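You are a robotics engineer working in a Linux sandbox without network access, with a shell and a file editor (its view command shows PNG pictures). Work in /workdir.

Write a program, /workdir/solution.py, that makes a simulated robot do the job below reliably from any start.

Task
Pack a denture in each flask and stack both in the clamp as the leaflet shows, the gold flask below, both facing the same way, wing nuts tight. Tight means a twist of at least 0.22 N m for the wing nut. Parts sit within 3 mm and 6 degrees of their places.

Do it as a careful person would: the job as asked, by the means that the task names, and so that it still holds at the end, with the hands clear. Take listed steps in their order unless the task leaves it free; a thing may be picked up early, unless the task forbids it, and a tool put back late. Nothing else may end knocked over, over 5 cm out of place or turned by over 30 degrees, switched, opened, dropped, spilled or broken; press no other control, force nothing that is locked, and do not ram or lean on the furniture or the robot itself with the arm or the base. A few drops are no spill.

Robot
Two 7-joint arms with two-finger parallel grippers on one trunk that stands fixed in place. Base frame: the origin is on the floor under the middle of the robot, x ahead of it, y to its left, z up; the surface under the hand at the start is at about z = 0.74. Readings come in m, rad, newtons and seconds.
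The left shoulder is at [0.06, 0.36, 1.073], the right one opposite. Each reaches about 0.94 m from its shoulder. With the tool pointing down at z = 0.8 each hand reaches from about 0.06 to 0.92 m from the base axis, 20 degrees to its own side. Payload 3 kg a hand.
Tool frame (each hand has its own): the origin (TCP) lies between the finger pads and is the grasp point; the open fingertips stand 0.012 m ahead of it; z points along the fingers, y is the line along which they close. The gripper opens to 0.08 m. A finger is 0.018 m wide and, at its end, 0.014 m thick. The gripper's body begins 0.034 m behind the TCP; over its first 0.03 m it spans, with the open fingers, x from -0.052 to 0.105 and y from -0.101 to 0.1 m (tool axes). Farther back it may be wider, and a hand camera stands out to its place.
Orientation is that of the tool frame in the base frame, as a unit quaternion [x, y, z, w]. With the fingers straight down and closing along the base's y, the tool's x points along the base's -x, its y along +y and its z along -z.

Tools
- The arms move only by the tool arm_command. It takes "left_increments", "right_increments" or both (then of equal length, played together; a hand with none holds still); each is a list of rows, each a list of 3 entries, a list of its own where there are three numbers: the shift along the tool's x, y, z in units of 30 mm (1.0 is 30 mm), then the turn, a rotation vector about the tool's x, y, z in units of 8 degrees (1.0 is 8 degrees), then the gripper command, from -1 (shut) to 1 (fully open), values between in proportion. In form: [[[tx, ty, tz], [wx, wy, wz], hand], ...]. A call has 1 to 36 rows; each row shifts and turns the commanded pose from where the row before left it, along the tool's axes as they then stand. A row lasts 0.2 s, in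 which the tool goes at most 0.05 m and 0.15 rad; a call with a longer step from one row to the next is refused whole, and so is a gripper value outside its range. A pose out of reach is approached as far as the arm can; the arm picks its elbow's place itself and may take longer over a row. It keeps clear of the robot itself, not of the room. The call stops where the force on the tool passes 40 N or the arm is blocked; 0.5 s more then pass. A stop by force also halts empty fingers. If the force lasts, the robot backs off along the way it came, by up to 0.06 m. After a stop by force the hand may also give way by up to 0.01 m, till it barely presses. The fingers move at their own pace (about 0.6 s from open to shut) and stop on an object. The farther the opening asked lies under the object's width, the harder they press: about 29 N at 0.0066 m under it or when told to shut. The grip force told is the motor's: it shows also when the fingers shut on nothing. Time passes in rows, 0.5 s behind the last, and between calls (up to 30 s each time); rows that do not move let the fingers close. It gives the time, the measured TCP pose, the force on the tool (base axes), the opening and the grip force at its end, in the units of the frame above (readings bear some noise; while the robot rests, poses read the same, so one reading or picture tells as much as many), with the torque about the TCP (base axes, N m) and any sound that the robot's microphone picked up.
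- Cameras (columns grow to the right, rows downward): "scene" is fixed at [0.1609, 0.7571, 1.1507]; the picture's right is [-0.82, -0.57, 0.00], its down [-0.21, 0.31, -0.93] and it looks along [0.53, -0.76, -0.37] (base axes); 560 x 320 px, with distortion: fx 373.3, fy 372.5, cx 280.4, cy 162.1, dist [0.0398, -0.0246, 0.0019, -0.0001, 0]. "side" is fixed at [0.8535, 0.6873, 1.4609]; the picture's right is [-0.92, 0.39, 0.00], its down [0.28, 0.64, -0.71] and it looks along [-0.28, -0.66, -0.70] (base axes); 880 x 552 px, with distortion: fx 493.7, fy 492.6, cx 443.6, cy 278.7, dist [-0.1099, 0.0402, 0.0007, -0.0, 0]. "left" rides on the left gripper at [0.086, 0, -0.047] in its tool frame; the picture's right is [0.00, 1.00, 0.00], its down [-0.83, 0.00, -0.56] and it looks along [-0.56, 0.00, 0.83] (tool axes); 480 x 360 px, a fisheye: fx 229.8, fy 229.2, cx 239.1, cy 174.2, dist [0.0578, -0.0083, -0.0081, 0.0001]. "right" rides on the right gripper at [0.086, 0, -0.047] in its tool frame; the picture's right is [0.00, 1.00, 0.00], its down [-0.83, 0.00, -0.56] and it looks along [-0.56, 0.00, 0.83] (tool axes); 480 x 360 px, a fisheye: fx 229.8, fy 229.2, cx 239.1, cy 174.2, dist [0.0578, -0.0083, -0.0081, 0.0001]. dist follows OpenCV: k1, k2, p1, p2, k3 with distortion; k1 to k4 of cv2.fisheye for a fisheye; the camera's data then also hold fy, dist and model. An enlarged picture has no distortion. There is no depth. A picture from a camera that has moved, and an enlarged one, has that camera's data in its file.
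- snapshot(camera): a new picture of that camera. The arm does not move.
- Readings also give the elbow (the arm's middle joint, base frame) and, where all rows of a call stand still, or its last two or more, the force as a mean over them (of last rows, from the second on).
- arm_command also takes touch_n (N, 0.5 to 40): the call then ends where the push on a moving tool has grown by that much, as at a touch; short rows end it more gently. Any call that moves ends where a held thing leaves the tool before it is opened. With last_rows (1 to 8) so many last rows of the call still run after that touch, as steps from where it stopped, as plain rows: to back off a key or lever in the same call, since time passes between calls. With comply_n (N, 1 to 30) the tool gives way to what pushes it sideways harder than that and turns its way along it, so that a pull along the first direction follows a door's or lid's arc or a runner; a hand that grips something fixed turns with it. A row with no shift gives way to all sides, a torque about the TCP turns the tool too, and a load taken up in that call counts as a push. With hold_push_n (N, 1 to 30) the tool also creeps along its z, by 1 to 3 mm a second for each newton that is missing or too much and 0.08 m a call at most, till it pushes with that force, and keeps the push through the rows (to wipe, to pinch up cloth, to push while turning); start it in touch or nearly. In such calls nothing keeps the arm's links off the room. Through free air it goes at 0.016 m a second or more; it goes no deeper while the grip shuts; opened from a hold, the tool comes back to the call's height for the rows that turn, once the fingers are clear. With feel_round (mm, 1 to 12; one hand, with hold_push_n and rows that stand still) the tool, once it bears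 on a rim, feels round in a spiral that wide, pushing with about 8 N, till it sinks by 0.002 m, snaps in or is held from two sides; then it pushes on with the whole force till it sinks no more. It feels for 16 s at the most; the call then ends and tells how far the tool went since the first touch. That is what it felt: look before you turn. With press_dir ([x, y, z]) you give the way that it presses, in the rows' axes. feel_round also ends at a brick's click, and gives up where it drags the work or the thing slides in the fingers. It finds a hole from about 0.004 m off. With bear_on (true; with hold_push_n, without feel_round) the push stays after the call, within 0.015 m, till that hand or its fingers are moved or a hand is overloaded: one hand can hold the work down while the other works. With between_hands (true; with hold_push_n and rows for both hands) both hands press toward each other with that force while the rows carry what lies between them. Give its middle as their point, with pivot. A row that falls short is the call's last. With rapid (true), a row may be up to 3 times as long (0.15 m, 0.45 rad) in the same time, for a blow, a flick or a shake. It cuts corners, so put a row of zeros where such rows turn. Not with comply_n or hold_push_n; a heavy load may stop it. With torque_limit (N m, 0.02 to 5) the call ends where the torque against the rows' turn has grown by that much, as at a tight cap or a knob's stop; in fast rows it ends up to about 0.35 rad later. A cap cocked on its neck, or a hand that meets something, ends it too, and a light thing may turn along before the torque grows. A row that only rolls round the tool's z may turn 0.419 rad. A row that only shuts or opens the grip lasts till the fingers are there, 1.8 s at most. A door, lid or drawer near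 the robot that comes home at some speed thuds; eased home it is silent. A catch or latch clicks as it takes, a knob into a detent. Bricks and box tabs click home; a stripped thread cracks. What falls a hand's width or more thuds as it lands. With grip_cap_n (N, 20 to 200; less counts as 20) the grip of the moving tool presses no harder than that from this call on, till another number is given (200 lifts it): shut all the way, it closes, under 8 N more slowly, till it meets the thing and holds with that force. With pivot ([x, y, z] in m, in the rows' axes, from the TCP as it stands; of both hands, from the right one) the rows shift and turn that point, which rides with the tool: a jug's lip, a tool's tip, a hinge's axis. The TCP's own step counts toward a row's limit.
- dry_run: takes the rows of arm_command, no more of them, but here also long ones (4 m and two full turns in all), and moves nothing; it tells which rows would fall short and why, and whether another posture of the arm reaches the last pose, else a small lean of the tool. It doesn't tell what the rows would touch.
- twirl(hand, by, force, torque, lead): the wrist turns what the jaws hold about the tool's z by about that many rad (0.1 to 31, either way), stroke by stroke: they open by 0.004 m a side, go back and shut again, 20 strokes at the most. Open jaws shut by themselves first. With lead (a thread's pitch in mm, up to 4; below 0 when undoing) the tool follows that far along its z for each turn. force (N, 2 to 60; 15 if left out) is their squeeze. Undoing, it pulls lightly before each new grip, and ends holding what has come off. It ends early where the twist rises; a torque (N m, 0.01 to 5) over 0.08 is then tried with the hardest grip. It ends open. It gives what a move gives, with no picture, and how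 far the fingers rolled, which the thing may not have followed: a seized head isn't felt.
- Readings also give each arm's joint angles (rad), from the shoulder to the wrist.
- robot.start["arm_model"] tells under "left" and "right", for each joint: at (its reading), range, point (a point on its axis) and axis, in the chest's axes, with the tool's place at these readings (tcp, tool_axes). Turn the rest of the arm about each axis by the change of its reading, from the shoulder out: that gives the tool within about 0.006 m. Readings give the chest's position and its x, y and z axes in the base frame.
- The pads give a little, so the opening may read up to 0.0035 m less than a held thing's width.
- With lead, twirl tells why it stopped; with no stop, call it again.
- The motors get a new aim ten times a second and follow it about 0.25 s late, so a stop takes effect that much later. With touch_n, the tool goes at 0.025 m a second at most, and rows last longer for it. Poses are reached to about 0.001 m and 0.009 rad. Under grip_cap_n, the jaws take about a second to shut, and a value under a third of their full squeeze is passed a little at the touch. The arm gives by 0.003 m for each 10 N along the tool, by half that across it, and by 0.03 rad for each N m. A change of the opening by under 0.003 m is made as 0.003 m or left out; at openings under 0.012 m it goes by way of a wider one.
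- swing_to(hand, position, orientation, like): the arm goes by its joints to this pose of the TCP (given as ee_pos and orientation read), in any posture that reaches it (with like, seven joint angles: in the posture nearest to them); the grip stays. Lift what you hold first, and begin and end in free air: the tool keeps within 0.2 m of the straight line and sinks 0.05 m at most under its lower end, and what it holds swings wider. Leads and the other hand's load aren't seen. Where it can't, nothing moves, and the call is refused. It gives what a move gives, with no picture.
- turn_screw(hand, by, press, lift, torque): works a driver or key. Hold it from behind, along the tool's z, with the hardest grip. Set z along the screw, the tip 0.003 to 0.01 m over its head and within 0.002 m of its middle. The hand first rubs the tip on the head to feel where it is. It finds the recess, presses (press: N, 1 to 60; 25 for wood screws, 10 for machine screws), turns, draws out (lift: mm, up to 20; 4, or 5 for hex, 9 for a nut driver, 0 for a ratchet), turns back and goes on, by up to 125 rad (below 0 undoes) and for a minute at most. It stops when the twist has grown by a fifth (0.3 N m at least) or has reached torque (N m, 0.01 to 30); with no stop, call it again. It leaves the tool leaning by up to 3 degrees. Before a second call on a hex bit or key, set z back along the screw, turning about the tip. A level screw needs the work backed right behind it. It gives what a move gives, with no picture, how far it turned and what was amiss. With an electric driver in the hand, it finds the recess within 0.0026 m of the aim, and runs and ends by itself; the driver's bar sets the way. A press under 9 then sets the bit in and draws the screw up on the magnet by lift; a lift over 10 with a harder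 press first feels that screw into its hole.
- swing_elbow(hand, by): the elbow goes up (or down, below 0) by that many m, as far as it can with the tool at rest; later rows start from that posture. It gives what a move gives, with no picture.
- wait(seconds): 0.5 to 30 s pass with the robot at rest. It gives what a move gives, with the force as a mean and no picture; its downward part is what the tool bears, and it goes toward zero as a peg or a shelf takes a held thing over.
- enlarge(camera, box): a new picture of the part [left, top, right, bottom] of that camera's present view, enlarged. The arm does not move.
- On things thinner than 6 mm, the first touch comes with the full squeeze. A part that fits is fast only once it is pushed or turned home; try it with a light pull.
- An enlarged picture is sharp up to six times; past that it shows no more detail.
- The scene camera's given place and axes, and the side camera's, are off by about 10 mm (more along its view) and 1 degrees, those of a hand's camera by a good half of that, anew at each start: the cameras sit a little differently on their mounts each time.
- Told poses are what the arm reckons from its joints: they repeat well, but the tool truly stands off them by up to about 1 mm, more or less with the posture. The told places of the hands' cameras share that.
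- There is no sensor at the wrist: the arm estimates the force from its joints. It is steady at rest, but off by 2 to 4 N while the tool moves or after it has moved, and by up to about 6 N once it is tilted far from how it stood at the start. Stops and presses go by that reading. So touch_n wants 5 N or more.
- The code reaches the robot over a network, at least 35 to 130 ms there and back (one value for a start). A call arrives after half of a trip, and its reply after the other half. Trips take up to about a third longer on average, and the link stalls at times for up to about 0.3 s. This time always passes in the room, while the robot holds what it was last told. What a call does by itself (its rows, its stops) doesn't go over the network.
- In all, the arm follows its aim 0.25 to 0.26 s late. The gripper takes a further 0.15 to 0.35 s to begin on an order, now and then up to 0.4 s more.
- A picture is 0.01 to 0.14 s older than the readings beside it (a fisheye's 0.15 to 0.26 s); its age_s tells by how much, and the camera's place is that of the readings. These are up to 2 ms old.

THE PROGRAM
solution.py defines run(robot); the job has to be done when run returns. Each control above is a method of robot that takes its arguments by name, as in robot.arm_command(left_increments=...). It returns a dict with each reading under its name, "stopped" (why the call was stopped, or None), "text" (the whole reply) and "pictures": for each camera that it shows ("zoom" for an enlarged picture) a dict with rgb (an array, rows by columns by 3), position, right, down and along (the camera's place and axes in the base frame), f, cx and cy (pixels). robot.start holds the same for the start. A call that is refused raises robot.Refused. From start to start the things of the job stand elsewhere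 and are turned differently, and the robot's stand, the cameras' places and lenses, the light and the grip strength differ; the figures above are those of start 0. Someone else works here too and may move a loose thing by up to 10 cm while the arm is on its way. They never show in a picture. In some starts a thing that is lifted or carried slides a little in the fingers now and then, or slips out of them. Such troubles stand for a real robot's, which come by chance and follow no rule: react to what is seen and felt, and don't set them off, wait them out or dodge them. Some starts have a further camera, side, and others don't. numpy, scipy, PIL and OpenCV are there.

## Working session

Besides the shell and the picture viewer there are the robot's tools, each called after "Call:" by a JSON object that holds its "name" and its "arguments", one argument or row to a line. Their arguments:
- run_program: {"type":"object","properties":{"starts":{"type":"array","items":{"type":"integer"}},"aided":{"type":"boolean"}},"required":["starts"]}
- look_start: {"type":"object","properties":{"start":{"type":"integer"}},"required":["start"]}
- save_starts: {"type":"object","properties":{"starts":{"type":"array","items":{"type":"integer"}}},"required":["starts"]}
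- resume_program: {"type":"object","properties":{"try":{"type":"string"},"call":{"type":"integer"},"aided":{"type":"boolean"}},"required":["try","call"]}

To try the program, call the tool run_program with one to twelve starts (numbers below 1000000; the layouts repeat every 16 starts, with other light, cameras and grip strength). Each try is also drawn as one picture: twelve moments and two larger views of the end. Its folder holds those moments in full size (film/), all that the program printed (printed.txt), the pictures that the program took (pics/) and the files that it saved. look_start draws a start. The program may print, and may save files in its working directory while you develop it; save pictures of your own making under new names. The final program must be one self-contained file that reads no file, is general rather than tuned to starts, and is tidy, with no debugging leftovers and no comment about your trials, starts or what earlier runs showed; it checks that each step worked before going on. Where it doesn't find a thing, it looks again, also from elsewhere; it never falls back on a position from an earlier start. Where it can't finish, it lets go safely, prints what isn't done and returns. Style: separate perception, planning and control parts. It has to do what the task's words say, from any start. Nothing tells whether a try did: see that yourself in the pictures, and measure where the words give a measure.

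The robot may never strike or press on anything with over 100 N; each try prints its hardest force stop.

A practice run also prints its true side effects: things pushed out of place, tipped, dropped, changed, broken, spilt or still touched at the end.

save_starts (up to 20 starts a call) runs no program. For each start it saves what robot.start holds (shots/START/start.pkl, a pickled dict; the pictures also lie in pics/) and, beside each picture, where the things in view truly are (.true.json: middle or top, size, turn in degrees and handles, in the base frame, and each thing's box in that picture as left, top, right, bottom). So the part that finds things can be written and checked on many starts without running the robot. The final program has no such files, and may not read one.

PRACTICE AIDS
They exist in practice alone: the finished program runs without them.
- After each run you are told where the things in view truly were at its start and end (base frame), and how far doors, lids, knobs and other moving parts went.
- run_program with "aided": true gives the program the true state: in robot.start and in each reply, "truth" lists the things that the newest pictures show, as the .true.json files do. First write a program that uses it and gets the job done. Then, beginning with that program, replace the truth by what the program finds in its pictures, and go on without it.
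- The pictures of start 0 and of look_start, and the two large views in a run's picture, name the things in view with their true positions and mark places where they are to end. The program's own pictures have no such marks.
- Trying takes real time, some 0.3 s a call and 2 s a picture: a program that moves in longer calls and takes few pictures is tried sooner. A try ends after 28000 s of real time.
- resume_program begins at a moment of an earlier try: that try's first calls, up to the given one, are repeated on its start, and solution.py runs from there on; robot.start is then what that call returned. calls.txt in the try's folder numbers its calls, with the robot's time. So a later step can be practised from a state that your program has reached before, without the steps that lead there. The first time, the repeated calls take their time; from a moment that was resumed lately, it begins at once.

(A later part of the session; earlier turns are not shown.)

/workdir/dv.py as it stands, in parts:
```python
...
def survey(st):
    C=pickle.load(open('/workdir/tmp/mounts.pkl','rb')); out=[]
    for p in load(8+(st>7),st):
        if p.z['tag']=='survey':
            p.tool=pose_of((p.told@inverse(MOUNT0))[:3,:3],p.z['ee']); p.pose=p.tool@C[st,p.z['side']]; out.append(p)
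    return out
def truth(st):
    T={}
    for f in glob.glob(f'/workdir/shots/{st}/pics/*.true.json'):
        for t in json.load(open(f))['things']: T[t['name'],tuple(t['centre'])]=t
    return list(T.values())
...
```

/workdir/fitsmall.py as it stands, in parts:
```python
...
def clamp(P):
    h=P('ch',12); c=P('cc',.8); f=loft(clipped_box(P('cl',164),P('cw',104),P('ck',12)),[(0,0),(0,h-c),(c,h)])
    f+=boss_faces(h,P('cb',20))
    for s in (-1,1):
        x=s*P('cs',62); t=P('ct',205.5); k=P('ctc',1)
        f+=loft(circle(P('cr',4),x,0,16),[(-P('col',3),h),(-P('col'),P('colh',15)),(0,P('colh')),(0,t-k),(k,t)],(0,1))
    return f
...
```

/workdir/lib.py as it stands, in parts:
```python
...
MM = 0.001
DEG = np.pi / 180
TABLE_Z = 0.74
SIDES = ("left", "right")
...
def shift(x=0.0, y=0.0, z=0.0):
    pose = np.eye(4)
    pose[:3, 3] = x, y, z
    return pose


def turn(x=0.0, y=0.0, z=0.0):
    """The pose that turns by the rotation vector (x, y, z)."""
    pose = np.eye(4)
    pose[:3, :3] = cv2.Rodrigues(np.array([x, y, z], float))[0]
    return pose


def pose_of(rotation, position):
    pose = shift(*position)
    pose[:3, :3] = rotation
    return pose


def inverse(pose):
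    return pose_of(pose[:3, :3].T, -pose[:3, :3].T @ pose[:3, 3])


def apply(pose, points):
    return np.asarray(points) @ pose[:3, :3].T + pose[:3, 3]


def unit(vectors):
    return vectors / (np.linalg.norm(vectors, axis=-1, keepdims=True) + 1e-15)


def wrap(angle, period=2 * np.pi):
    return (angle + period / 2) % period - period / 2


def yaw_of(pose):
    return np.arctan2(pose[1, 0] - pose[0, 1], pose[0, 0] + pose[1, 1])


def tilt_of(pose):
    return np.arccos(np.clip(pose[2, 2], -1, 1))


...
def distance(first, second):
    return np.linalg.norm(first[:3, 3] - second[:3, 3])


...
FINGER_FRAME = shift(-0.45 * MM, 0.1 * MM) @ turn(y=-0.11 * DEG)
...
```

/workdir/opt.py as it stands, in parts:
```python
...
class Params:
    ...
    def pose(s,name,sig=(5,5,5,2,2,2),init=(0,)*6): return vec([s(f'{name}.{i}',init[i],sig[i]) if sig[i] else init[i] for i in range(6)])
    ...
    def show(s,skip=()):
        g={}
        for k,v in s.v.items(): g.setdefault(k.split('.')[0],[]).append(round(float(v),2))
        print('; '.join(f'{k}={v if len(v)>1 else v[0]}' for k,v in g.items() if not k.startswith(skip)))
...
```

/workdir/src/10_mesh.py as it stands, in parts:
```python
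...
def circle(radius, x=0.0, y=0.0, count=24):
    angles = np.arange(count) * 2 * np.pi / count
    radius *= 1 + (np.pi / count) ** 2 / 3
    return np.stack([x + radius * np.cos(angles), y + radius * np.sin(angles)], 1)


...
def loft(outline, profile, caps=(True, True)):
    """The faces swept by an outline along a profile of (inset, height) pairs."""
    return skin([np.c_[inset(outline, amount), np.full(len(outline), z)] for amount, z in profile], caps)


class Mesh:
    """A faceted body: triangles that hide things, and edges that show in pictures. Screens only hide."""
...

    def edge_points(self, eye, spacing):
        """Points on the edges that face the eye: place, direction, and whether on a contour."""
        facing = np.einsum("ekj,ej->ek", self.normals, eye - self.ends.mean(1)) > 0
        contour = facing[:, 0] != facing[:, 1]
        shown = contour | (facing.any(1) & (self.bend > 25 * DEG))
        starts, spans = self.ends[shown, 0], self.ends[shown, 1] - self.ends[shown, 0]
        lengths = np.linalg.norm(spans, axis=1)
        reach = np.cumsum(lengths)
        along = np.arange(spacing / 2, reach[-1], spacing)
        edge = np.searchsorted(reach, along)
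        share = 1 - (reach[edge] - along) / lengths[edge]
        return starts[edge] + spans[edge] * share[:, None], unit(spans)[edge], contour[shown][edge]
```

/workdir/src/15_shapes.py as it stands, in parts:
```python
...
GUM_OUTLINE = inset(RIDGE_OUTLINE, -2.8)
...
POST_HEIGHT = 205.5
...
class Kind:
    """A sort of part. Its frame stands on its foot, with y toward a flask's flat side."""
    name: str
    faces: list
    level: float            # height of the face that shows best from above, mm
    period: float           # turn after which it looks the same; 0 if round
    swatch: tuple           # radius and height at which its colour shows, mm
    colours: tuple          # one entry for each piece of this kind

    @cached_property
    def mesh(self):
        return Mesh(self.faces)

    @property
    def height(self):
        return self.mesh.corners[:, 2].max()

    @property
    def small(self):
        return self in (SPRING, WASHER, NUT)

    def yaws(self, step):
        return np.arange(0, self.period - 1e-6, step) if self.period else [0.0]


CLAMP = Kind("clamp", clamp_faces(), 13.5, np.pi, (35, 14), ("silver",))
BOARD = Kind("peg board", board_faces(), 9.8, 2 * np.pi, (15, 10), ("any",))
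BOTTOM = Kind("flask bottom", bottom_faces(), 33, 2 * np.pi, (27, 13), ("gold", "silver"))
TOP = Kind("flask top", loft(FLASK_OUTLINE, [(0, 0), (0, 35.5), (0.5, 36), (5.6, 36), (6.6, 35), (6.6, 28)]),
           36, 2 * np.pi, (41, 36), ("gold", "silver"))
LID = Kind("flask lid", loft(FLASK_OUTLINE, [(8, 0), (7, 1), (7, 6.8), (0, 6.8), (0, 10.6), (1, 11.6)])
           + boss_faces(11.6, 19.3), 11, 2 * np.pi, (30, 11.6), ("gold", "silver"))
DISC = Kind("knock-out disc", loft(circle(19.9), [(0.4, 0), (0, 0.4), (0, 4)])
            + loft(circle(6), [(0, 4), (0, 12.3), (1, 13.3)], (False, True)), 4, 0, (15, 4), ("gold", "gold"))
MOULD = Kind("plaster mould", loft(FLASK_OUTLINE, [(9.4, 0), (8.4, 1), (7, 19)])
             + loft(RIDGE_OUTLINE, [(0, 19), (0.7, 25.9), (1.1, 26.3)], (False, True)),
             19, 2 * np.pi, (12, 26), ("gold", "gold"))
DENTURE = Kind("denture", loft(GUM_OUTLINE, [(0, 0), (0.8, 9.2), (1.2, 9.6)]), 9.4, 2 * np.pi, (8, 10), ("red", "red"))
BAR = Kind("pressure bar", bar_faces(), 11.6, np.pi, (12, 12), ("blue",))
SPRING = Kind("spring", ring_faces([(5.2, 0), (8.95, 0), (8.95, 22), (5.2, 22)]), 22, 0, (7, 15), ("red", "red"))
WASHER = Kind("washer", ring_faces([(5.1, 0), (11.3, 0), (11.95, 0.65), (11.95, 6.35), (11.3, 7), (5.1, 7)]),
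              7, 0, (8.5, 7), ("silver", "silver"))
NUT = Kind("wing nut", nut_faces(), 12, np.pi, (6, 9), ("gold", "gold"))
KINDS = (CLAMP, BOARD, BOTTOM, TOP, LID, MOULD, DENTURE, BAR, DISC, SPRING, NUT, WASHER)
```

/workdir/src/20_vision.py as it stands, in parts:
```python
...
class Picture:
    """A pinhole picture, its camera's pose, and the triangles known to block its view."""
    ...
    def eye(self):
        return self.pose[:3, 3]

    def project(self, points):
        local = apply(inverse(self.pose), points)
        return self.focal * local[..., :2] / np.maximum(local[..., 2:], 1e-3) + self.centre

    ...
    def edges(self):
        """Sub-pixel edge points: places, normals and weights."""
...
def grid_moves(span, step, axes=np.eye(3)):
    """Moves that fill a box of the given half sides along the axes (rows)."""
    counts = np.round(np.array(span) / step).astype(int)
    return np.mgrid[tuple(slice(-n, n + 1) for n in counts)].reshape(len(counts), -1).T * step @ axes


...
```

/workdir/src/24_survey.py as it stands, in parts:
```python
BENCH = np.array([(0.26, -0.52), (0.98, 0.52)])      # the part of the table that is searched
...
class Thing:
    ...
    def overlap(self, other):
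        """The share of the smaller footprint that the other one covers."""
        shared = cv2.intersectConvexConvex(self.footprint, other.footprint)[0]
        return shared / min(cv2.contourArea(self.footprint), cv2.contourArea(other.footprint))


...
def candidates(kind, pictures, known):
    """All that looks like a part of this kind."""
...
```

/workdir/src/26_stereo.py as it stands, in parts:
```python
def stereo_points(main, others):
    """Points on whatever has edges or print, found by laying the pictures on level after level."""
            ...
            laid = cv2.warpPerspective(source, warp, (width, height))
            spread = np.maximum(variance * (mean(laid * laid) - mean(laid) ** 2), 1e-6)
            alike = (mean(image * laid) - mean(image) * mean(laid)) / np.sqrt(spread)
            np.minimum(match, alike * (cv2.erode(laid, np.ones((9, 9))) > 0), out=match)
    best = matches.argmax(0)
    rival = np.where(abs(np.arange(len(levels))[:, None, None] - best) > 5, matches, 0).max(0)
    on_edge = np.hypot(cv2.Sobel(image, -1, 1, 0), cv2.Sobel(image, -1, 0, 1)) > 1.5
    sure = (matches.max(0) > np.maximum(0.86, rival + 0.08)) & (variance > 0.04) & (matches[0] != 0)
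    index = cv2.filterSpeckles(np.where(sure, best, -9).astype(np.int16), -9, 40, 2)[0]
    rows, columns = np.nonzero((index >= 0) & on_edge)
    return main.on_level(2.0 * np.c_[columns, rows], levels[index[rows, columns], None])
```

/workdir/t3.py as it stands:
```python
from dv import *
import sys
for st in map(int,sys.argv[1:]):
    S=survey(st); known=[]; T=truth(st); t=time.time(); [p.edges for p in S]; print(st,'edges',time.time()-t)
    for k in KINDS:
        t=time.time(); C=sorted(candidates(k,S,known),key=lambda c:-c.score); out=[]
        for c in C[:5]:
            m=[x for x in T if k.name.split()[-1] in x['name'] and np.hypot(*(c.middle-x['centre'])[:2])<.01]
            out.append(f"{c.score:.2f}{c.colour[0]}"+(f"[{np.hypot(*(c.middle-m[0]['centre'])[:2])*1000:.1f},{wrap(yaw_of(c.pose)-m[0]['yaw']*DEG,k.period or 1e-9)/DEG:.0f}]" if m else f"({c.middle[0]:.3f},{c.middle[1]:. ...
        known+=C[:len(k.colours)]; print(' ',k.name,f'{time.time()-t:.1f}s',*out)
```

View /workdir/tmp/a.png

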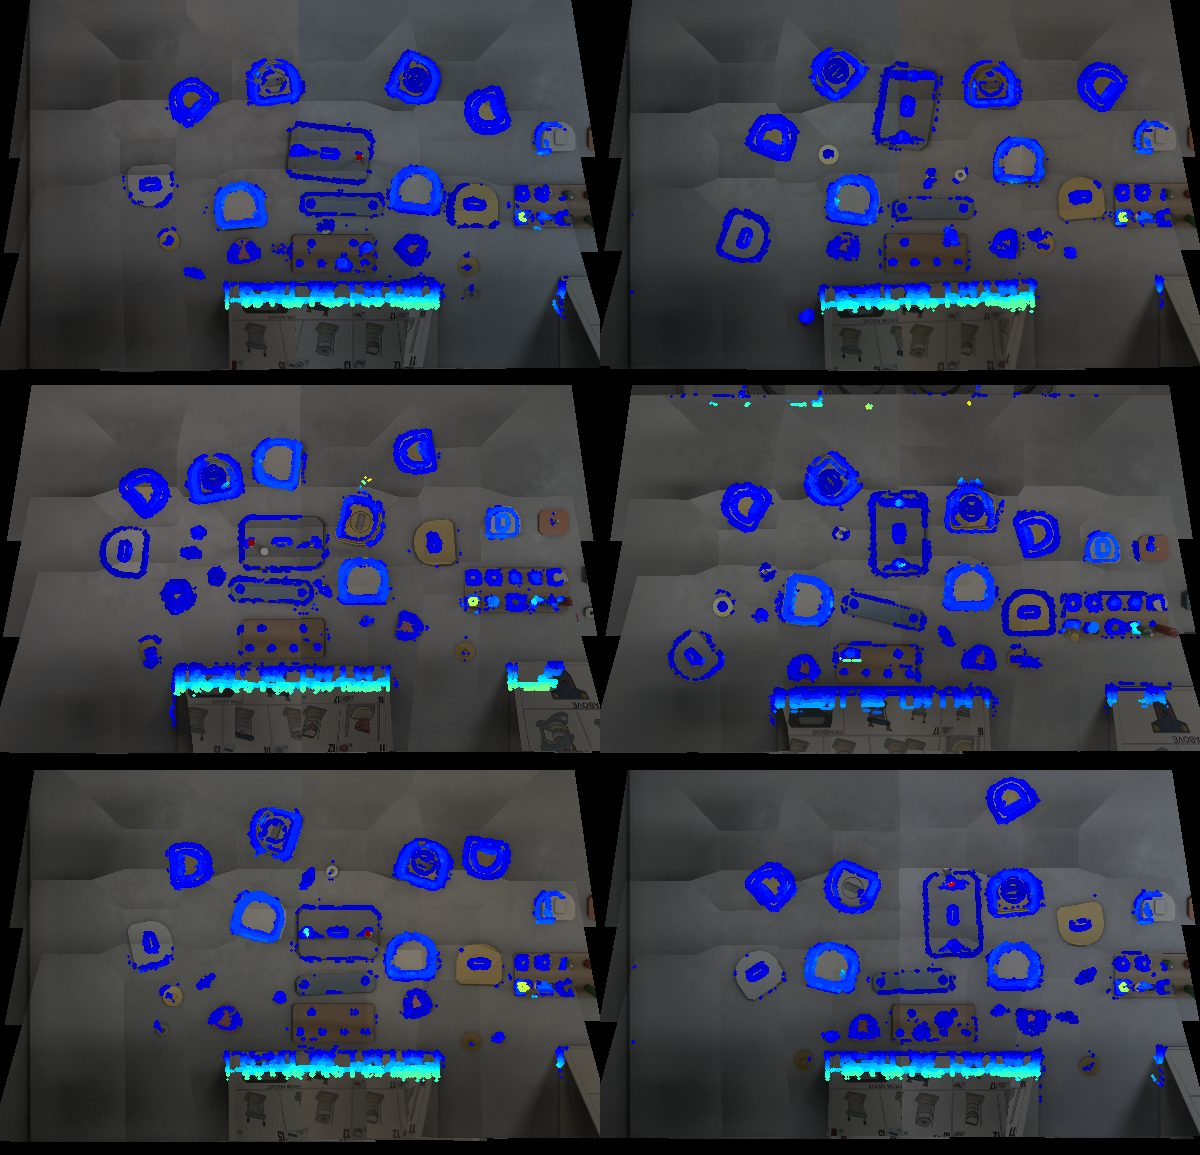

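```bash
cd /workdir
sed -i 's/-9, 40, 2)/-9, 60, 2)/' src/26_stereo.py
python - <<'E'
s=open('src/10_mesh.py').read()
s=s.replace('''    def edge_points(self, eye, spacing):''','''    @cached_property
    def surface(self):
        """Points that cover the body, about 3 mm apart."""
        points = []
        for triangle in self.triangles:
            count = int(np.ptp(triangle, axis=0).max() / (2.5 * MM)) + 1
            shares = np.array([(i, j, count - i - j) for i in range(count + 1) for j in range(count + 1 - i)])
            points.append(shares @ triangle / count)
        points = np.vstack([self.corners] + points)
        return points[np.unique(np.round(points / (3 * MM)), axis=0, return_index=True)[1]]

    def edge_points(self, eye, spacing):''')
open('src/10_mesh.py','w').write(s)
s=open('src/15_shapes.py').read()
s=s.replace("    colours: tuple          # one entry for each piece of this kind\n","    colours: tuple          # one entry for each piece of this kind\n    screens: tuple = ()     # triangles round parts whose edges aren't drawn\n")
s=s.replace("return Mesh(self.faces)","return Mesh(self.faces, self.screens)")
s=s.replace('''9.4, 2 * np.pi, (8, 10), ("red", "red"))''','''9.4, 2 * np.pi, (8, 10), ("red", "red"),
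               Mesh(loft(GUM_OUTLINE, [(4, 9.7), (6, 16)])).triangles)''')
s=s.replace("KINDS = (",'''POST = Kind("post", loft(circle(3.95), [(0, -45), (0, -1), (1, 0)], (False, True)), 0, 0, (2, 0), ("silver", "silver"))
KINDS = (''')
open('src/15_shapes.py','w').write(s)
s=open('src/20_vision.py').read()
s=s.replace('''    def project(self, points):''','''    def variant(self, blockers=(), frame=np.eye(4)):
        """The same picture with more blockers, told in another frame."""
        other = Picture(self.rgb, self.focal, self.centre, inverse(frame) @ self.pose,
                        apply(inverse(frame), np.concatenate([self.blockers, *blockers])))
        other.edges = self.edges
        return other

    def project(self, points):''')
open('src/20_vision.py','w').write(s)
E
cat > src/28_scene.py <<'E'
class Scene:
    """What is known of the bench."""

    def __init__(self):
        self.clamp = None
        self.stack = []                     # parts fitted in the clamp
        self.loose = []                     # parts still to fit, and the peg board
        self.doubtful = []                  # further things that look like small parts
        self.clutter = np.zeros((0, 3))     # points on everything else

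    @property
    def things(self):
        return ([self.clamp] if self.clamp else []) + self.stack + self.loose

    def move_clamp(self, pose):
        if self.clamp is None:
            self.clamp = Thing(CLAMP, "silver", pose)
        change = nearest_twin(CLAMP, pose, self.clamp.pose) @ inverse(self.clamp.pose)
        for thing in [self.clamp] + self.stack:
            thing.pose = change @ thing.pose

    def read_survey(self, triples):
        """Replace what is known of the loose things by what the triples of pictures show."""
        pictures = [picture for triple in triples for picture in triple]
        self.loose, self.doubtful = [], []
        for kind in KINDS:
            wanted = list(kind.colours)
            for thing in self.stack:
                if thing.kind is kind:
                    wanted.remove(thing.colour)
            found = list(candidates(kind, pictures, self.things)) if wanted else []
            for thing in sorted(found, key=lambda thing: -thing.score):
                rivals = [other for other in self.things + self.doubtful if other.kind.small == kind.small]
                if thing.score < (0.35 if kind.small else 0.6) or any(
                        thing.overlap(other) > 0.6 for other in rivals if other.kind not in (CLAMP, BOARD)):
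                    continue
                if thing.colour not in wanted:
                    self.doubtful += [thing] * kind.small
                    continue
                wanted.remove(thing.colour)
                if kind is CLAMP:
                    self.move_clamp(thing.pose)
                else:
                    self.loose.append(thing)
        self.read_clutter(np.vstack([stereo_points(triple[0], triple[1:]) for triple in triples]))

    def read_clutter(self, points):
        """Keep the points that belong to no known thing, each as a column standing on the table."""
        points = points[points[:, 2] > TABLE_Z + 6 * MM]
        if self.things:
            known = np.vstack([apply(thing.pose, thing.kind.mesh.surface) for thing in self.things])
            points = points[cKDTree(known[:, :2]).query(points[:, :2])[0] > 14 * MM]
        cells = np.unique(np.round(points / (4 * MM)), axis=0)
        cells = np.unique(np.vstack([cells - (0, 0, drop) for drop in range(0, 56, 2)]), axis=0) * 4 * MM
        self.clutter = cells[cells[:, 2] > TABLE_Z + MM]

    def obstacles(self, without=None):
        return np.vstack([self.clutter] + [apply(thing.pose, thing.kind.mesh.surface)
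                                           for thing in self.things if thing is not without])

    def blockers(self, subject):
        """The triangles of the things that may hide the subject."""
        return [apply(thing.pose, thing.kind.mesh.triangles) for thing in self.things
                if thing is not subject and not (subject.kind is POST and thing.kind is CLAMP)
                and np.linalg.norm(thing.middle - subject.middle) < thing.kind.mesh.radius + 0.1]

    def rider_of(self, thing):
        """A small part that rests on the thing, if there is one."""
        return next((other for other in self.loose
                     if other.kind.small and not thing.kind.small and other.overlap(thing) > 0.03), None)


def nearest_twin(kind, pose, reference):
    """Of the poses in which a part looks the same, the one turned most like the reference."""
    angle = yaw_of(inverse(pose) @ reference)
    return pose @ turn(z=angle - wrap(angle, kind.period) if kind.period else angle)


E
cat > src/30_plan.py <<'E'
# =============================================================================
# Planning
# =============================================================================

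DOWN = turn(y=np.pi)                    # the tool pointing down, its camera toward the robot
OUTWARD = {"left": 1, "right": -1}
UPPER_ARM, FOREARM, FOREARM_CRANK = 0.3266, 0.3928, 12.1 * DEG
WRIST_RISE, WRIST_OFFSET = 0.207, 0.088
ROLL_MIDDLE, ROLL_SPAN = -0.785, 2.55   # of the last joint, a margin left
PAD_TIP, PAD_HALF_WIDTH = 12 * MM, 9 * MM
POST_TOP = TABLE_Z + POST_HEIGHT * MM
HAND_BOXES = MM * np.array([
    [(-23, -101, -100), (23, 101, -34)],    # palm
    [(-32, -40, -104), (32, 40, -64)],      # flange
    [(-53, -16, -88), (0, 16, -46)],        # block opposite the camera
    [(20, -5, -105), (90, 5, -55)],         # camera stalk
    [(73, -12, -76), (106, 12, -34)],       # camera
    [(-26, -88, -140), (26, 88, -100)]])    # guiding grip


def finger_boxes(gap):
    one = MM * np.array([[(-9, 0, -6.5), (9, 14.5, 11)], [(-10, 8, -15), (10, 21, -6.5)],
                         [(-10.5, 11, -36), (10.5, 25.5, -15)]]) + (0, gap / 2, 0)
    return np.concatenate([one, np.sort(one * (1, -1, 1), axis=1)])


def box_corners(boxes):
    return np.array([corner for box in boxes for corner in itertools.product(*box.T)])


def box_clearance(boxes, points):
    return np.maximum(boxes[:, :1] - points, points - boxes[:, 1:]).max(2).min(initial=1.0)


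def cylinder_clearance(middle, axis, radius, half_length, points):
    along = (points - middle) @ axis
    across = np.linalg.norm(points - middle - along[:, None] * axis, axis=1)
    return np.maximum(across - radius, abs(along) - half_length).min(initial=1.0)


HAND_CORNERS = box_corners(HAND_BOXES)


def shoulder_of(side):
    return np.array([0.06, 0.36 * OUTWARD[side], 1.073])


class Posture:
    """How an arm, elbow up, stands for a pose of its tool."""

    def __init__(self, side, tool):
        axis = tool[:3, 2]
        flange = tool[:3, 3] - WRIST_RISE * axis - shoulder_of(side)
        forearm = outward = unit(flange * (1, 1, 0))
        for _ in range(4):
            link = unit(forearm - (forearm @ axis) * axis)
            wrist = flange - WRIST_OFFSET * link
            self.stretch = np.linalg.norm(wrist)
            bend = np.arccos(min((FOREARM ** 2 + self.stretch ** 2 - UPPER_ARM ** 2) / (2 * FOREARM * self.stretch), 1))
            pitch = np.arcsin(wrist[2] / self.stretch) - bend - FOREARM_CRANK
            forearm = unit(wrist * (1, 1, 0)) * np.cos(pitch) + (0, 0, np.sin(pitch))
        self.link = link @ tool[:3, :3]
        self.roll = wrap(OUTWARD[side] * np.arctan2(-self.link[1], -self.link[0]) - ROLL_MIDDLE)
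        self.reachable = (0.22 < self.stretch < 0.705 and abs(self.roll) < ROLL_SPAN and forearm @ axis < 0.95
                          and link @ outward > 0.3 and tool[1, 3] * OUTWARD[side] > -0.13)

    @property
    def strain(self):
        return (max(self.stretch - 0.66, 0) / 0.04) ** 2 + (max(abs(self.roll) - 2.0, 0) / 0.7) ** 2


def pose_cost(side, tool, gap, obstacles):
    """How awkward a pose of the tool is; infinite if it is out of reach or the hand would touch something."""
    posture = Posture(side, tool)
    corners = apply(tool, HAND_CORNERS)
    lowest = apply(tool, box_corners(finger_boxes(gap)[::3]))[:, 2].min()
    if not posture.reachable or lowest < TABLE_Z or corners[:, 1].min() < BENCH[0, 1] - 0.01:
        return np.inf
    points = apply(inverse(tool), obstacles[obstacles[:, 2] > min(lowest - MM, corners[:, 2].min() - 0.015)])
    upper = points[points[:, 2] < -0.018]
    fingers = box_clearance(finger_boxes(gap), points[abs(points[:, 0]) < 0.018])
    wrist, axis = np.array([0, 0, -WRIST_RISE]), np.array([0, 0, 1.0])
    hand = min(corners[:, 2].min() - TABLE_Z, box_clearance(HAND_BOXES, upper),
               cylinder_clearance(wrist, axis, 0.046, 0.11, upper),
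               cylinder_clearance(wrist - posture.link * WRIST_OFFSET / 2, axis, 0.065, 0.053, upper),
               cylinder_clearance(wrist - posture.link * WRIST_OFFSET, np.cross(axis, posture.link), 0.055, 0.13, upper))
    if fingers < 0.3 * MM or hand < 3 * MM:
        return np.inf
    return (posture.strain + 4 * max(1 - fingers / 0.005, 0) ** 2 + 4 * max(1 - hand / 0.015, 0) ** 2
            + max(-tool[2, 0], 0) * 4 + max(-tool[1, 3] * OUTWARD[side], 0) * 3)


@dataclass(frozen=True)
class Grip:
    """A way to pinch a part, in its frame, in millimetres and degrees."""
    at: tuple               # the middle between the two contacts
    direction: float        # along which the fingers close
    width: float
    depth: float            # how far the fingertips may reach below the contacts
    cost: float = 0.0


def wall_grips(z, depth):
    facets = [(0, 38.6, 90, 0), (0, -38.6, 90, 0.3)]
    for side in (-1, 1):
        facets += [(side * 18.8, -35.3, side * -68.7, 0.8), (side * 32.4, -25.8, side * -40.6, 0.8)]
    return [Grip((x, y, z), direction, 7, depth, cost) for x, y, direction, cost in facets]


def ridge_grips(z, depth, extra):
    return [Grip((0, 1, z), 90, 45.5 + extra, depth)] + [
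        Grip((side * -3.9, 3.2, z), side * -50.7, 53.5 + extra, depth, 0.2) for side in (-1, 1)]


def round_grips(z, width, depth):
    return [Grip((0, 0, z), direction, width, depth) for direction in range(0, 180, 15)]


GRIPS = {
    BOTTOM: wall_grips(23, 8.5),
    TOP: wall_grips(32.5, 3.7),
    LID: [Grip((0, 0, 15.5), 90, 14.8, 3)] + [Grip((0, 0, 15.5), side * 45, 29.4, 3, 0.8) for side in (-1, 1)],
    MOULD: ridge_grips(23.5, 2.8, 0),
    DENTURE: ridge_grips(5.5, 3.8, 5.4),
    DISC: round_grips(9, 12, 4.2),
    BAR: [Grip((0, 0, 6), 90, 40, 4.5)],
    SPRING: round_grips(17, 18, 8),
    WASHER: round_grips(3.5, 24, 2.8),
    NUT: [Grip((0, 0, 5), 90, 17, 4.2), Grip((0, 0, 16.5), 0, 36.2, 7, 1.0)],
}


@dataclass
class Grasp:
    side: str
    grip: Grip
    tool: np.ndarray
    opening: float
    cost: float


@dataclass
class Transfer:
    """A grasp, and the pose to which it can bring its part."""
    grasp: Grasp
    target: np.ndarray
    cost: float


def near(points, pose, reach=0.19):
    return points[np.linalg.norm(points[:, :2] - pose[:2, 3], axis=1) < reach]


def release_opening(grip):
    return max(grip.width + 4, 14) * MM


def pinch_poses(pose, grip, leans):
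    """Poses of the tool that realise a grip, with a cost for leaning and for pinching by the pads' edges."""
    contact = apply(pose, np.array(grip.at) * MM)
    tilted = tilt_of(pose) > 8 * DEG
    depths = (1, 4, 9) if tilted else (grip.depth, 0.6 * grip.depth)
    floors = {max(contact[2] - depth * MM, TABLE_Z + 0.6 * MM) for depth in depths}
    for flip, lean in itertools.product((-90, 90), leans):
        tool = pose_of((pose @ turn(z=(grip.direction + flip) * DEG) @ DOWN @ turn(y=lean * DEG))[:3, :3], contact)
        rise_x, rise_y, rise_z = tool[2, :3]
        if -rise_z < np.cos(56 * DEG) or abs(rise_y) > 0.4:
            continue
        for floor, aside in itertools.product(floors, (0, 3.5 * MM, 6.5 * MM)[:1 + int(min(abs(rise_x) * 6, 2))]):
            room = contact[2] - floor - (PAD_HALF_WIDTH - aside) * abs(rise_x) - (grip.width / 2 + 18) * MM * abs(rise_y)
            cover = min(room / -rise_z + 1.5 * MM * abs(rise_x), 9 * MM)
            if cover > 0.8 * MM:
                cost = (lean / 25) ** 2 + 3 * (1 + rise_z) + 8 * abs(rise_y) * tilted + aside * 60 + 3 * MM / cover
                yield tool @ shift(aside * np.sign(rise_x), 0, cover - PAD_TIP), cost


def grasps(thing, obstacles, grips, leans, sides):
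    obstacles = near(obstacles, thing.pose, 0.22)
    found = []
    for grip in grips:
        for (tool, cost), side in itertools.product(pinch_poses(thing.pose, grip, leans), sides):
            for slack, extra in ((11, 0.0), (5, 3.0)):
                opening = max(grip.width + slack, 14) * MM
                total = grip.cost + cost + extra + pose_cost(side, tool, opening, obstacles)
                if total < np.inf:
                    found.append(Grasp(side, grip, tool, opening, total))
                    break
    return sorted(found, key=lambda grasp: grasp.cost)


def plan_transfer(thing, targets, obstacles, square=False, sides=SIDES):
    """The easiest way to bring a thing to one of the (pose, cost) targets. Square keeps the tool on its axis."""
    grips = GRIPS[thing.kind][:1] if square else GRIPS[thing.kind]
    targets = [(target, cost, near(obstacles, target, 0.22)) for target, cost in targets]
    best = None
    for leans in [(0,)] if square else [(0,), (-12, 12), (-24, 24), (-36, 36), (-50, 50)]:
        if best and best.cost < (leans[0] / 25) ** 2 + 2.0:
            break
        for grasp in grasps(thing, obstacles, grips, leans, sides)[:30]:
            for target, cost, around in targets:
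                if best and grasp.cost + cost >= best.cost:
                    continue
                tool = target @ inverse(thing.pose) @ grasp.tool
                cost += grasp.cost + pose_cost(grasp.side, tool, release_opening(grasp.grip), around)
                if cost < (best.cost if best else np.inf):
                    best = Transfer(grasp, target, cost)
    return best


def twins(kind, pose):
    """The poses in which a part would sit just as well, as targets."""
    return [(pose @ turn(z=yaw), 0.0) for yaw in np.arange(0, 2 * np.pi - 1e-6, 15 * DEG if kind.small or kind is DISC
                                                           else kind.period)]


def free_spots(obstacles, radius, count=4):
    """Bare places on the table that the arms reach with ease."""
    spots = grid_moves((0.16, 0.3), 0.02, np.eye(3)[:2]) + (0.54, 0, TABLE_Z)
    room = cKDTree(obstacles[:, :2]).query(spots[:, :2])[0] - radius
    headroom = cKDTree(obstacles[obstacles[:, 2] > TABLE_Z + 0.05, :2]).query(spots[:, :2])[0]
    merit = np.minimum(room, 0.04) + 0.5 * np.minimum(headroom, 0.14) - 0.15 * np.maximum(abs(spots[:, 1]), 0.08)
    chosen = []
    for spot in spots[np.argsort(-merit)][np.sort(-merit) < 0]:
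        if len(chosen) < count and all(np.linalg.norm(spot - other) > 0.11 for other in chosen) \
                and room[(spots == spot).all(1)] > 0.01:
            chosen.append(spot)
    return chosen


def plan_detour(thing, seat, obstacles, square):
    """A way to stand a thing on a bare place, if possible one from which it can be brought to its seat."""
    targets = [(shift(*spot) @ turn(z=yaw * DEG), 0.4 * rank)
               for rank, spot in enumerate(free_spots(obstacles, thing.kind.mesh.radius)) for yaw in range(0, 360, 30)]
    first = None
    for _ in range(10):
        transfer = plan_transfer(thing, targets, obstacles)
        first = first or transfer
        if transfer is None or seat is None:
            break
        if plan_transfer(Thing(thing.kind, thing.colour, transfer.target), twins(thing.kind, seat), obstacles, square):
            return transfer
        targets = [(pose, cost) for pose, cost in targets if distance(pose, transfer.target) > 0.01
                   or abs(yaw_of(inverse(pose) @ transfer.target)) > 45 * DEG]
    return first


def lean_and_spin(side, tool):
    """A tool's attitude as a lean from the vertical and a spin that the last joint can follow."""
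    axis = np.cross((0, 0, -1), tool[:3, 2])
    lean = unit(axis) * np.arccos(np.clip(-tool[2, 2], -1, 1))
    x, y, _ = tool[:3, 3] - shoulder_of(side)
    middle = np.arctan2(y, x) + OUTWARD[side] * ROLL_MIDDLE
    return np.r_[lean[:2], middle + wrap(yaw_of(turn(*-lean) @ tool @ DOWN) - middle)]


def path_between(side, start, end, step, turn_step=0.13):
    """Poses along a straight line, the wrist turning the way that keeps it off its limit."""
    first, last = (np.r_[pose[:3, 3], lean_and_spin(side, pose)] for pose in (start, end))
    count = int(max(distance(start, end) / step, np.linalg.norm(last[3:] - first[3:]) * 1.05 / turn_step)) + 1
    return [shift(*state[:3]) @ turn(*state[3:5]) @ turn(z=state[5]) @ DOWN
            for state in np.linspace(first, last, count + 1)[1:]]


@dataclass
class Step:
    """One picture of the leaflet: a part, and how it sits on the part of an earlier step."""
    kind: Kind
    colour: str
    support: int            # how many steps back; 0 for the clamp
    rise: float             # above the support's foot, mm
    entry: float = 0.0      # how far above its seat the part first meets the stack, mm
    posts: tuple = ()       # the posts that it slides over


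def leaflet_steps():
    steps = []
    for colour, support, rise in (("gold", 0, 14), ("silver", 1, 11.8)):
        steps += [Step(BOTTOM, colour, support, rise, 8), Step(DISC, "gold", 1, 8.8, 5), Step(MOULD, "gold", 2, 13, 20),
                  Step(DENTURE, "red", 1, 19.3, 8), Step(TOP, colour, 4, 27, 23), Step(LID, colour, 1, 29.2, 7)]
    steps.append(Step(BAR, "blue", 1, 11.8, posts=(0, 1)))
    steps += [Step(SPRING, "red", 1 + post, 11.8, posts=(post,)) for post in (0, 1)]
    steps += [Step(WASHER, "silver", 2, 22, posts=(post,)) for post in (0, 1)]
    return steps + [Step(NUT, "gold", 2, 7, posts=(post,)) for post in (0, 1)]


E
./build.sh; cat > t4.py <<'E'
from dv import *
import sys
for st in map(int,sys.argv[1:]):
    S=survey(st); sc=Scene(); t=time.time(); sc.read_survey([S[i:i+3] for i in range(0,36,3)]); T=truth(st); out=[];err=[]
    for c in sc.things+sc.doubtful:
        m=[x for x in T if c.kind.name.split()[-1] in x['name'] and np.hypot(*(c.middle-x['centre'])[:2])<.01 and ('gold' not in x['name'] or c.colour=='gold')]
        if c.kind.small: out.append(f"{'?'*(c in sc.doubtful)}{c.kind.name[:2]}{c.score:.2f}({c.middle[0]:.2f},{c.middle[1]:.2f},{(c.pose[2,3]-.74)*1000:.0f})t{tilt_of(c.pose)/DEG:.0f}")
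        elif m: err.append((c.score,np.hypot(*(c.middle-m[0]['centre'])[:2])*1000,abs(wrap(yaw_of(c.pose)-m[0]['yaw']*DEG,c.kind.period or 1e-9))/DEG))
    err=np.array(err); print(st,f'{time.time()-t:.0f}s n={len(err)} min={err[:,0].min():.2f} err',err[:,1:].max(0).round(1),*out,flush=True)
    pack=lambda L:[(KINDS.index(t.kind),t.colour,t.pose,t.score) for t in L]
    pickle.dump((pack(sc.things),sc.clutter),open(f'tmp/scene{st}.pkl','wb'))
E
export OMP_NUM_THREADS=1 OPENBLAS_NUM_THREADS=1; python t4.py 8 9 10 11 12 13 14 15 > tmp/o1 2>&1 & python t4.py 0 1 2 3 4 5 6 7; wait; cat tmp/o1
```

```text
0 32s n=14 min=0.00 err [1.5 0.7] sp0.92(0.78,0.14,9)t0 sp0.91(0.81,0.09,11)t0 wi0.76(0.83,-0.21,1)t0 wi0.72(0.78,-0.04,1)t0 wa0.85(0.74,0.05,1)t0 wa0.83(0.87,0.34,-0)t0 ?sp0.40(0.97,0.26,3)t83 ?sp0.39(0.96,0.19,5)t86 ?sp0.38(0.95,0.18,13)t90 ?wi0.45(0.86,0.05,24)t109 ?wi0.41(0.67,0.49,25)t177 ?wi0.40(0.66,0.44,23)t170 ?wa0.50(0.91,-0.06,18)t54 ?wa0.40(0.90,0.18,16)t52
1 31s n=13 min=0.00 err [1.5 0.4] sp0.88(0.52,-0.12,0)t0 sp0.84(0.67,-0.25,-0)t0 wi0.78(0.57,-0.12,1)t0 wi0.77(0.67,-0.12,0)t0 wa0.91(0.52,-0.19,-0)t0 wa0.75(0.74,-0.03,9)t52 ?wi0.45(0.67,0.39,21)t167 ?wi0.44(0.62,-0.21,5)t100 ?wi0.40(0.67,0.44,23)t172 ?wi0.37(0.60,-0.21,4)t97 ?wa0.58(0.71,0.48,19)t0 ?wa0.50(0.91,-0.10,4)t51 ?wa0.38(0.91,0.14,10)t48
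2 30s n=14 min=0.00 err [1.2 0.6] sp0.93(0.78,0.34,-2)t0 sp0.88(0.91,-0.19,-0)t0 wi0.61(0.64,0.06,1)t0 wi0.57(0.75,0.10,10)t0 wa0.95(0.63,0.12,-1)t0 wa0.81(0.75,0.28,3)t0 ?sp0.42(0.95,0.24,15)t81 ?wi0.43(0.67,0.44,21)t171 ?wi0.42(0.67,0.49,21)t175 ?wi0.35(0.87,0.04,-3)t12 ?wa0.52(0.91,-0.06,16)t49
3 31s n=14 min=0.00 err [1.3 0.5] sp0.91(0.79,-0.07,-0)t0 sp0.88(0.62,-0.02,-1)t0 wi0.77(0.74,-0.05,-1)t0 wi0.73(0.65,0.12,1)t0 wa0.92(0.66,0.32,-0)t0 wa0.85(0.86,-0.21,1)t0 ?sp0.44(0.95,0.17,18)t91 ?wi0.40(0.67,0.44,20)t169 ?wi0.38(0.67,0.49,20)t174 ?wi0.36(0.87,0.03,-8)t0 ?wa0.51(0.92,0.14,16)t52 ?wa0.45(0.91,-0.06,18)t48
4 30s n=14 min=0.00 err [1.2 0.4] sp0.96(0.78,0.42,-0)t0 sp0.87(0.45,-0.06,0)t0 wi0.73(0.47,-0.01,1)t0 wi0.71(0.77,-0.06,-1)t0 wa0.83(0.85,-0.21,1)t0 wa0.76(0.79,-0.17,4)t17 ?sp0.40(0.95,0.25,19)t84 ?sp0.36(0.95,0.18,13)t91 ?wi0.43(0.86,0.04,12)t25 ?wi0.41(0.66,0.45,23)t172 ?wi0.39(0.67,0.49,21)t174 ?wa0.62(0.93,-0.08,10)t53 ?wa0.46(0.92,0.20,6)t49 ?wa0.45(0.91,0.17,17)t50
5 31s n=14 min=0.00 err [1.3 0.5] sp0.97(0.75,0.13,0)t0 sp0.91(0.57,-0.21,0)t0 wi0.68(0.62,-0.22,0)t0 wi0.67(0.69,0.05,0)t0 wa0.91(0.66,-0.17,0)t0 wa0.74(0.83,-0.30,5)t19 ?sp0.74(0.66,0.47,4)t0 ?sp0.53(0.71,0.51,12)t0 ?wi0.47(0.67,0.35,25)t120 ?wi0.41(0.66,0.39,25)t171 ?wi0.36(0.72,0.34,6)t105 ?wi0.35(0.86,-0.06,-4)t0 ?wa0.69(0.71,0.43,19)t26 ?wa0.53(0.67,0.43,17)t52
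6 30s n=14 min=0.00 err [1.  0.5] sp0.95(0.81,0.32,-1)t0 sp0.91(0.77,0.23,-1)t0 wi0.79(0.81,0.37,1)t0 wi0.72(0.79,-0.26,0)t0 wa0.87(0.80,0.10,8)t0 wa0.66(0.80,-0.02,6)t37 ?sp0.41(0.95,0.23,17)t82 ?sp0.38(0.95,0.16,18)t83 ?wi0.41(0.67,0.49,20)t174 ?wi0.39(0.67,0.44,20)t171 ?wi0.35(0.87,0.03,-6)t0 ?wa0.48(0.91,-0.07,14)t47 ?wa0.42(0.69,0.20,12)t59 ?wa0.41(0.98,0.01,7)t67
7 33s n=14 min=0.00 err [1.4 0.7] sp0.94(0.79,0.16,-0)t0 sp0.89(0.73,-0.24,-1)t0 wi0.68(0.80,0.21,0)t0 wi0.60(0.77,-0.02,11)t0 wa0.88(0.48,0.06,-0)t0 wa0.67(0.80,0.10,7)t39 ?wi0.43(0.67,0.44,21)t170 ?wa0.62(0.71,0.48,22)t39 ?wa0.48(0.97,-0.04,14)t63 ?wa0.47(0.66,0.48,13)t57 ?wa0.45(0.91,-0.11,16)t52
8 29s n=14 min=0.00 err [1.4 0.5] sp0.89(0.74,-0.28,1)t0 sp0.89(0.82,-0.10,10)t0 wi0.68(0.78,0.09,-3)t0 wi0.64(0.83,0.26,3)t22 wa0.97(0.57,-0.12,0)t0 wa0.88(0.65,-0.27,0)t0 ?sp0.66(0.72,0.47,0)t0 ?sp0.57(0.77,0.52,3)t16 ?wi0.39(0.71,0.34,7)t104 ?wi0.38(0.92,-0.05,7)t25 ?wi0.38(0.91,-0.06,27)t176 ?wi0.38(0.77,0.35,27)t99 ?wa0.52(0.72,0.43,14)t42
9 31s n=14 min=0.00 err [1.4 0.4] sp0.95(0.77,0.35,1)t0 sp0.85(0.77,-0.00,11)t0 wi0.75(0.44,0.12,0)t0 wi0.65(0.79,-0.11,-2)t0 wa0.91(0.78,0.13,10)t0 wa0.86(0.76,0.07,9)t0 ?sp0.37(0.96,0.17,17)t93 ?wi0.45(0.86,0.04,24)t107 ?wi0.41(0.67,0.49,21)t173 ?wi0.40(0.67,0.44,21)t169 ?wa0.53(0.92,0.19,12)t55 ?wa0.42(0.92,0.16,18)t49
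10 28s n=14 min=0.00 err [1.5 0.5] sp0.97(0.74,0.36,0)t0 sp0.87(0.68,-0.04,0)t0 wi0.76(0.69,0.13,-1)t0 wi0.68(0.69,0.04,-0)t0 wa0.86(0.80,0.29,-1)t0 wa0.80(0.86,-0.27,0)t0 ?wi0.41(0.91,0.05,28)t169 ?wi0.40(0.72,0.49,21)t174 ?wa0.38(0.97,0.18,10)t52
11 31s n=14 min=0.00 err [2.2 0.7] sp0.92(0.56,0.14,-1)t0 sp0.80(0.81,-0.06,-1)t0 wi0.77(0.80,-0.12,1)t0 wi0.73(0.81,0.10,8)t0 wa0.88(0.78,0.22,-1)t0 wa0.81(0.75,-0.04,-1)t0 ?wi0.42(0.87,0.03,21)t108 ?wi0.41(0.66,0.45,22)t172 ?wi0.36(0.66,0.49,18)t174 ?wa0.57(0.87,0.14,7)t51 ?wa0.52(0.92,0.18,13)t56 ?wa0.36(0.93,0.15,16)t53
12 31s n=14 min=0.00 err [1.9 0.4] sp0.94(0.81,0.40,-2)t0 sp0.87(0.73,-0.04,1)t0 wi0.72(0.70,-0.19,1)t0 wi0.67(0.50,0.02,1)t0 wa0.92(0.48,0.06,1)t0 wa0.88(0.80,-0.28,1)t0 ?sp0.39(0.97,0.26,-1)t95 ?wi0.40(0.66,0.49,21)t175 ?wi0.39(0.86,0.05,12)t30 ?wi0.39(0.67,0.44,21)t171 ?wa0.47(0.90,-0.05,17)t47 ?wa0.47(0.98,0.04,-2)t53
13 29s n=14 min=0.00 err [2.  0.6] sp0.89(0.85,0.02,12)t0 sp0.89(0.85,0.08,12)t0 wi0.74(0.79,-0.08,13)t105 wi0.69(0.49,-0.00,1)t0 wa0.73(0.90,0.34,-0)t0 wa0.71(0.79,0.08,6)t49 ?wi0.39(0.91,0.00,0)t26 ?wi0.39(0.72,0.44,20)t170 ?wi0.37(0.71,0.40,21)t176
14 30s n=14 min=0.00 err [0.9 0.7] sp0.96(0.76,0.20,-0)t0 sp0.95(0.81,-0.14,3)t0 wi0.80(0.77,0.33,-0)t0 wi0.79(0.69,0.37,-0)t0 wa0.91(0.78,0.09,11)t0 wa0.90(0.80,0.04,10)t0 ?sp0.38(0.96,0.27,14)t83 ?sp0.38(0.96,0.24,9)t95 ?wi0.39(0.67,0.45,19)t170 ?wi0.35(0.67,0.49,12)t0 ?wa0.41(0.91,-0.08,10)t47 ?wa0.41(0.91,0.18,18)t50 ?wa0.41(0.92,0.20,9)t49
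15 31s n=14 min=0.00 err [1.1 0.5] sp0.95(0.78,-0.14,2)t0 sp0.90(0.86,-0.05,9)t0 wi0.71(0.55,-0.06,1)t0 wi0.69(0.85,0.13,2)t7 wa0.87(0.86,-0.01,10)t0 wa0.77(0.88,0.28,1)t0 ?wi0.40(0.71,0.44,23)t173 ?wi0.36(0.72,0.39,20)t166 ?wi0.36(0.91,-0.00,26)t175 ?wa0.59(0.76,0.48,17)t16 ?wa0.50(0.72,0.48,17)t58
```

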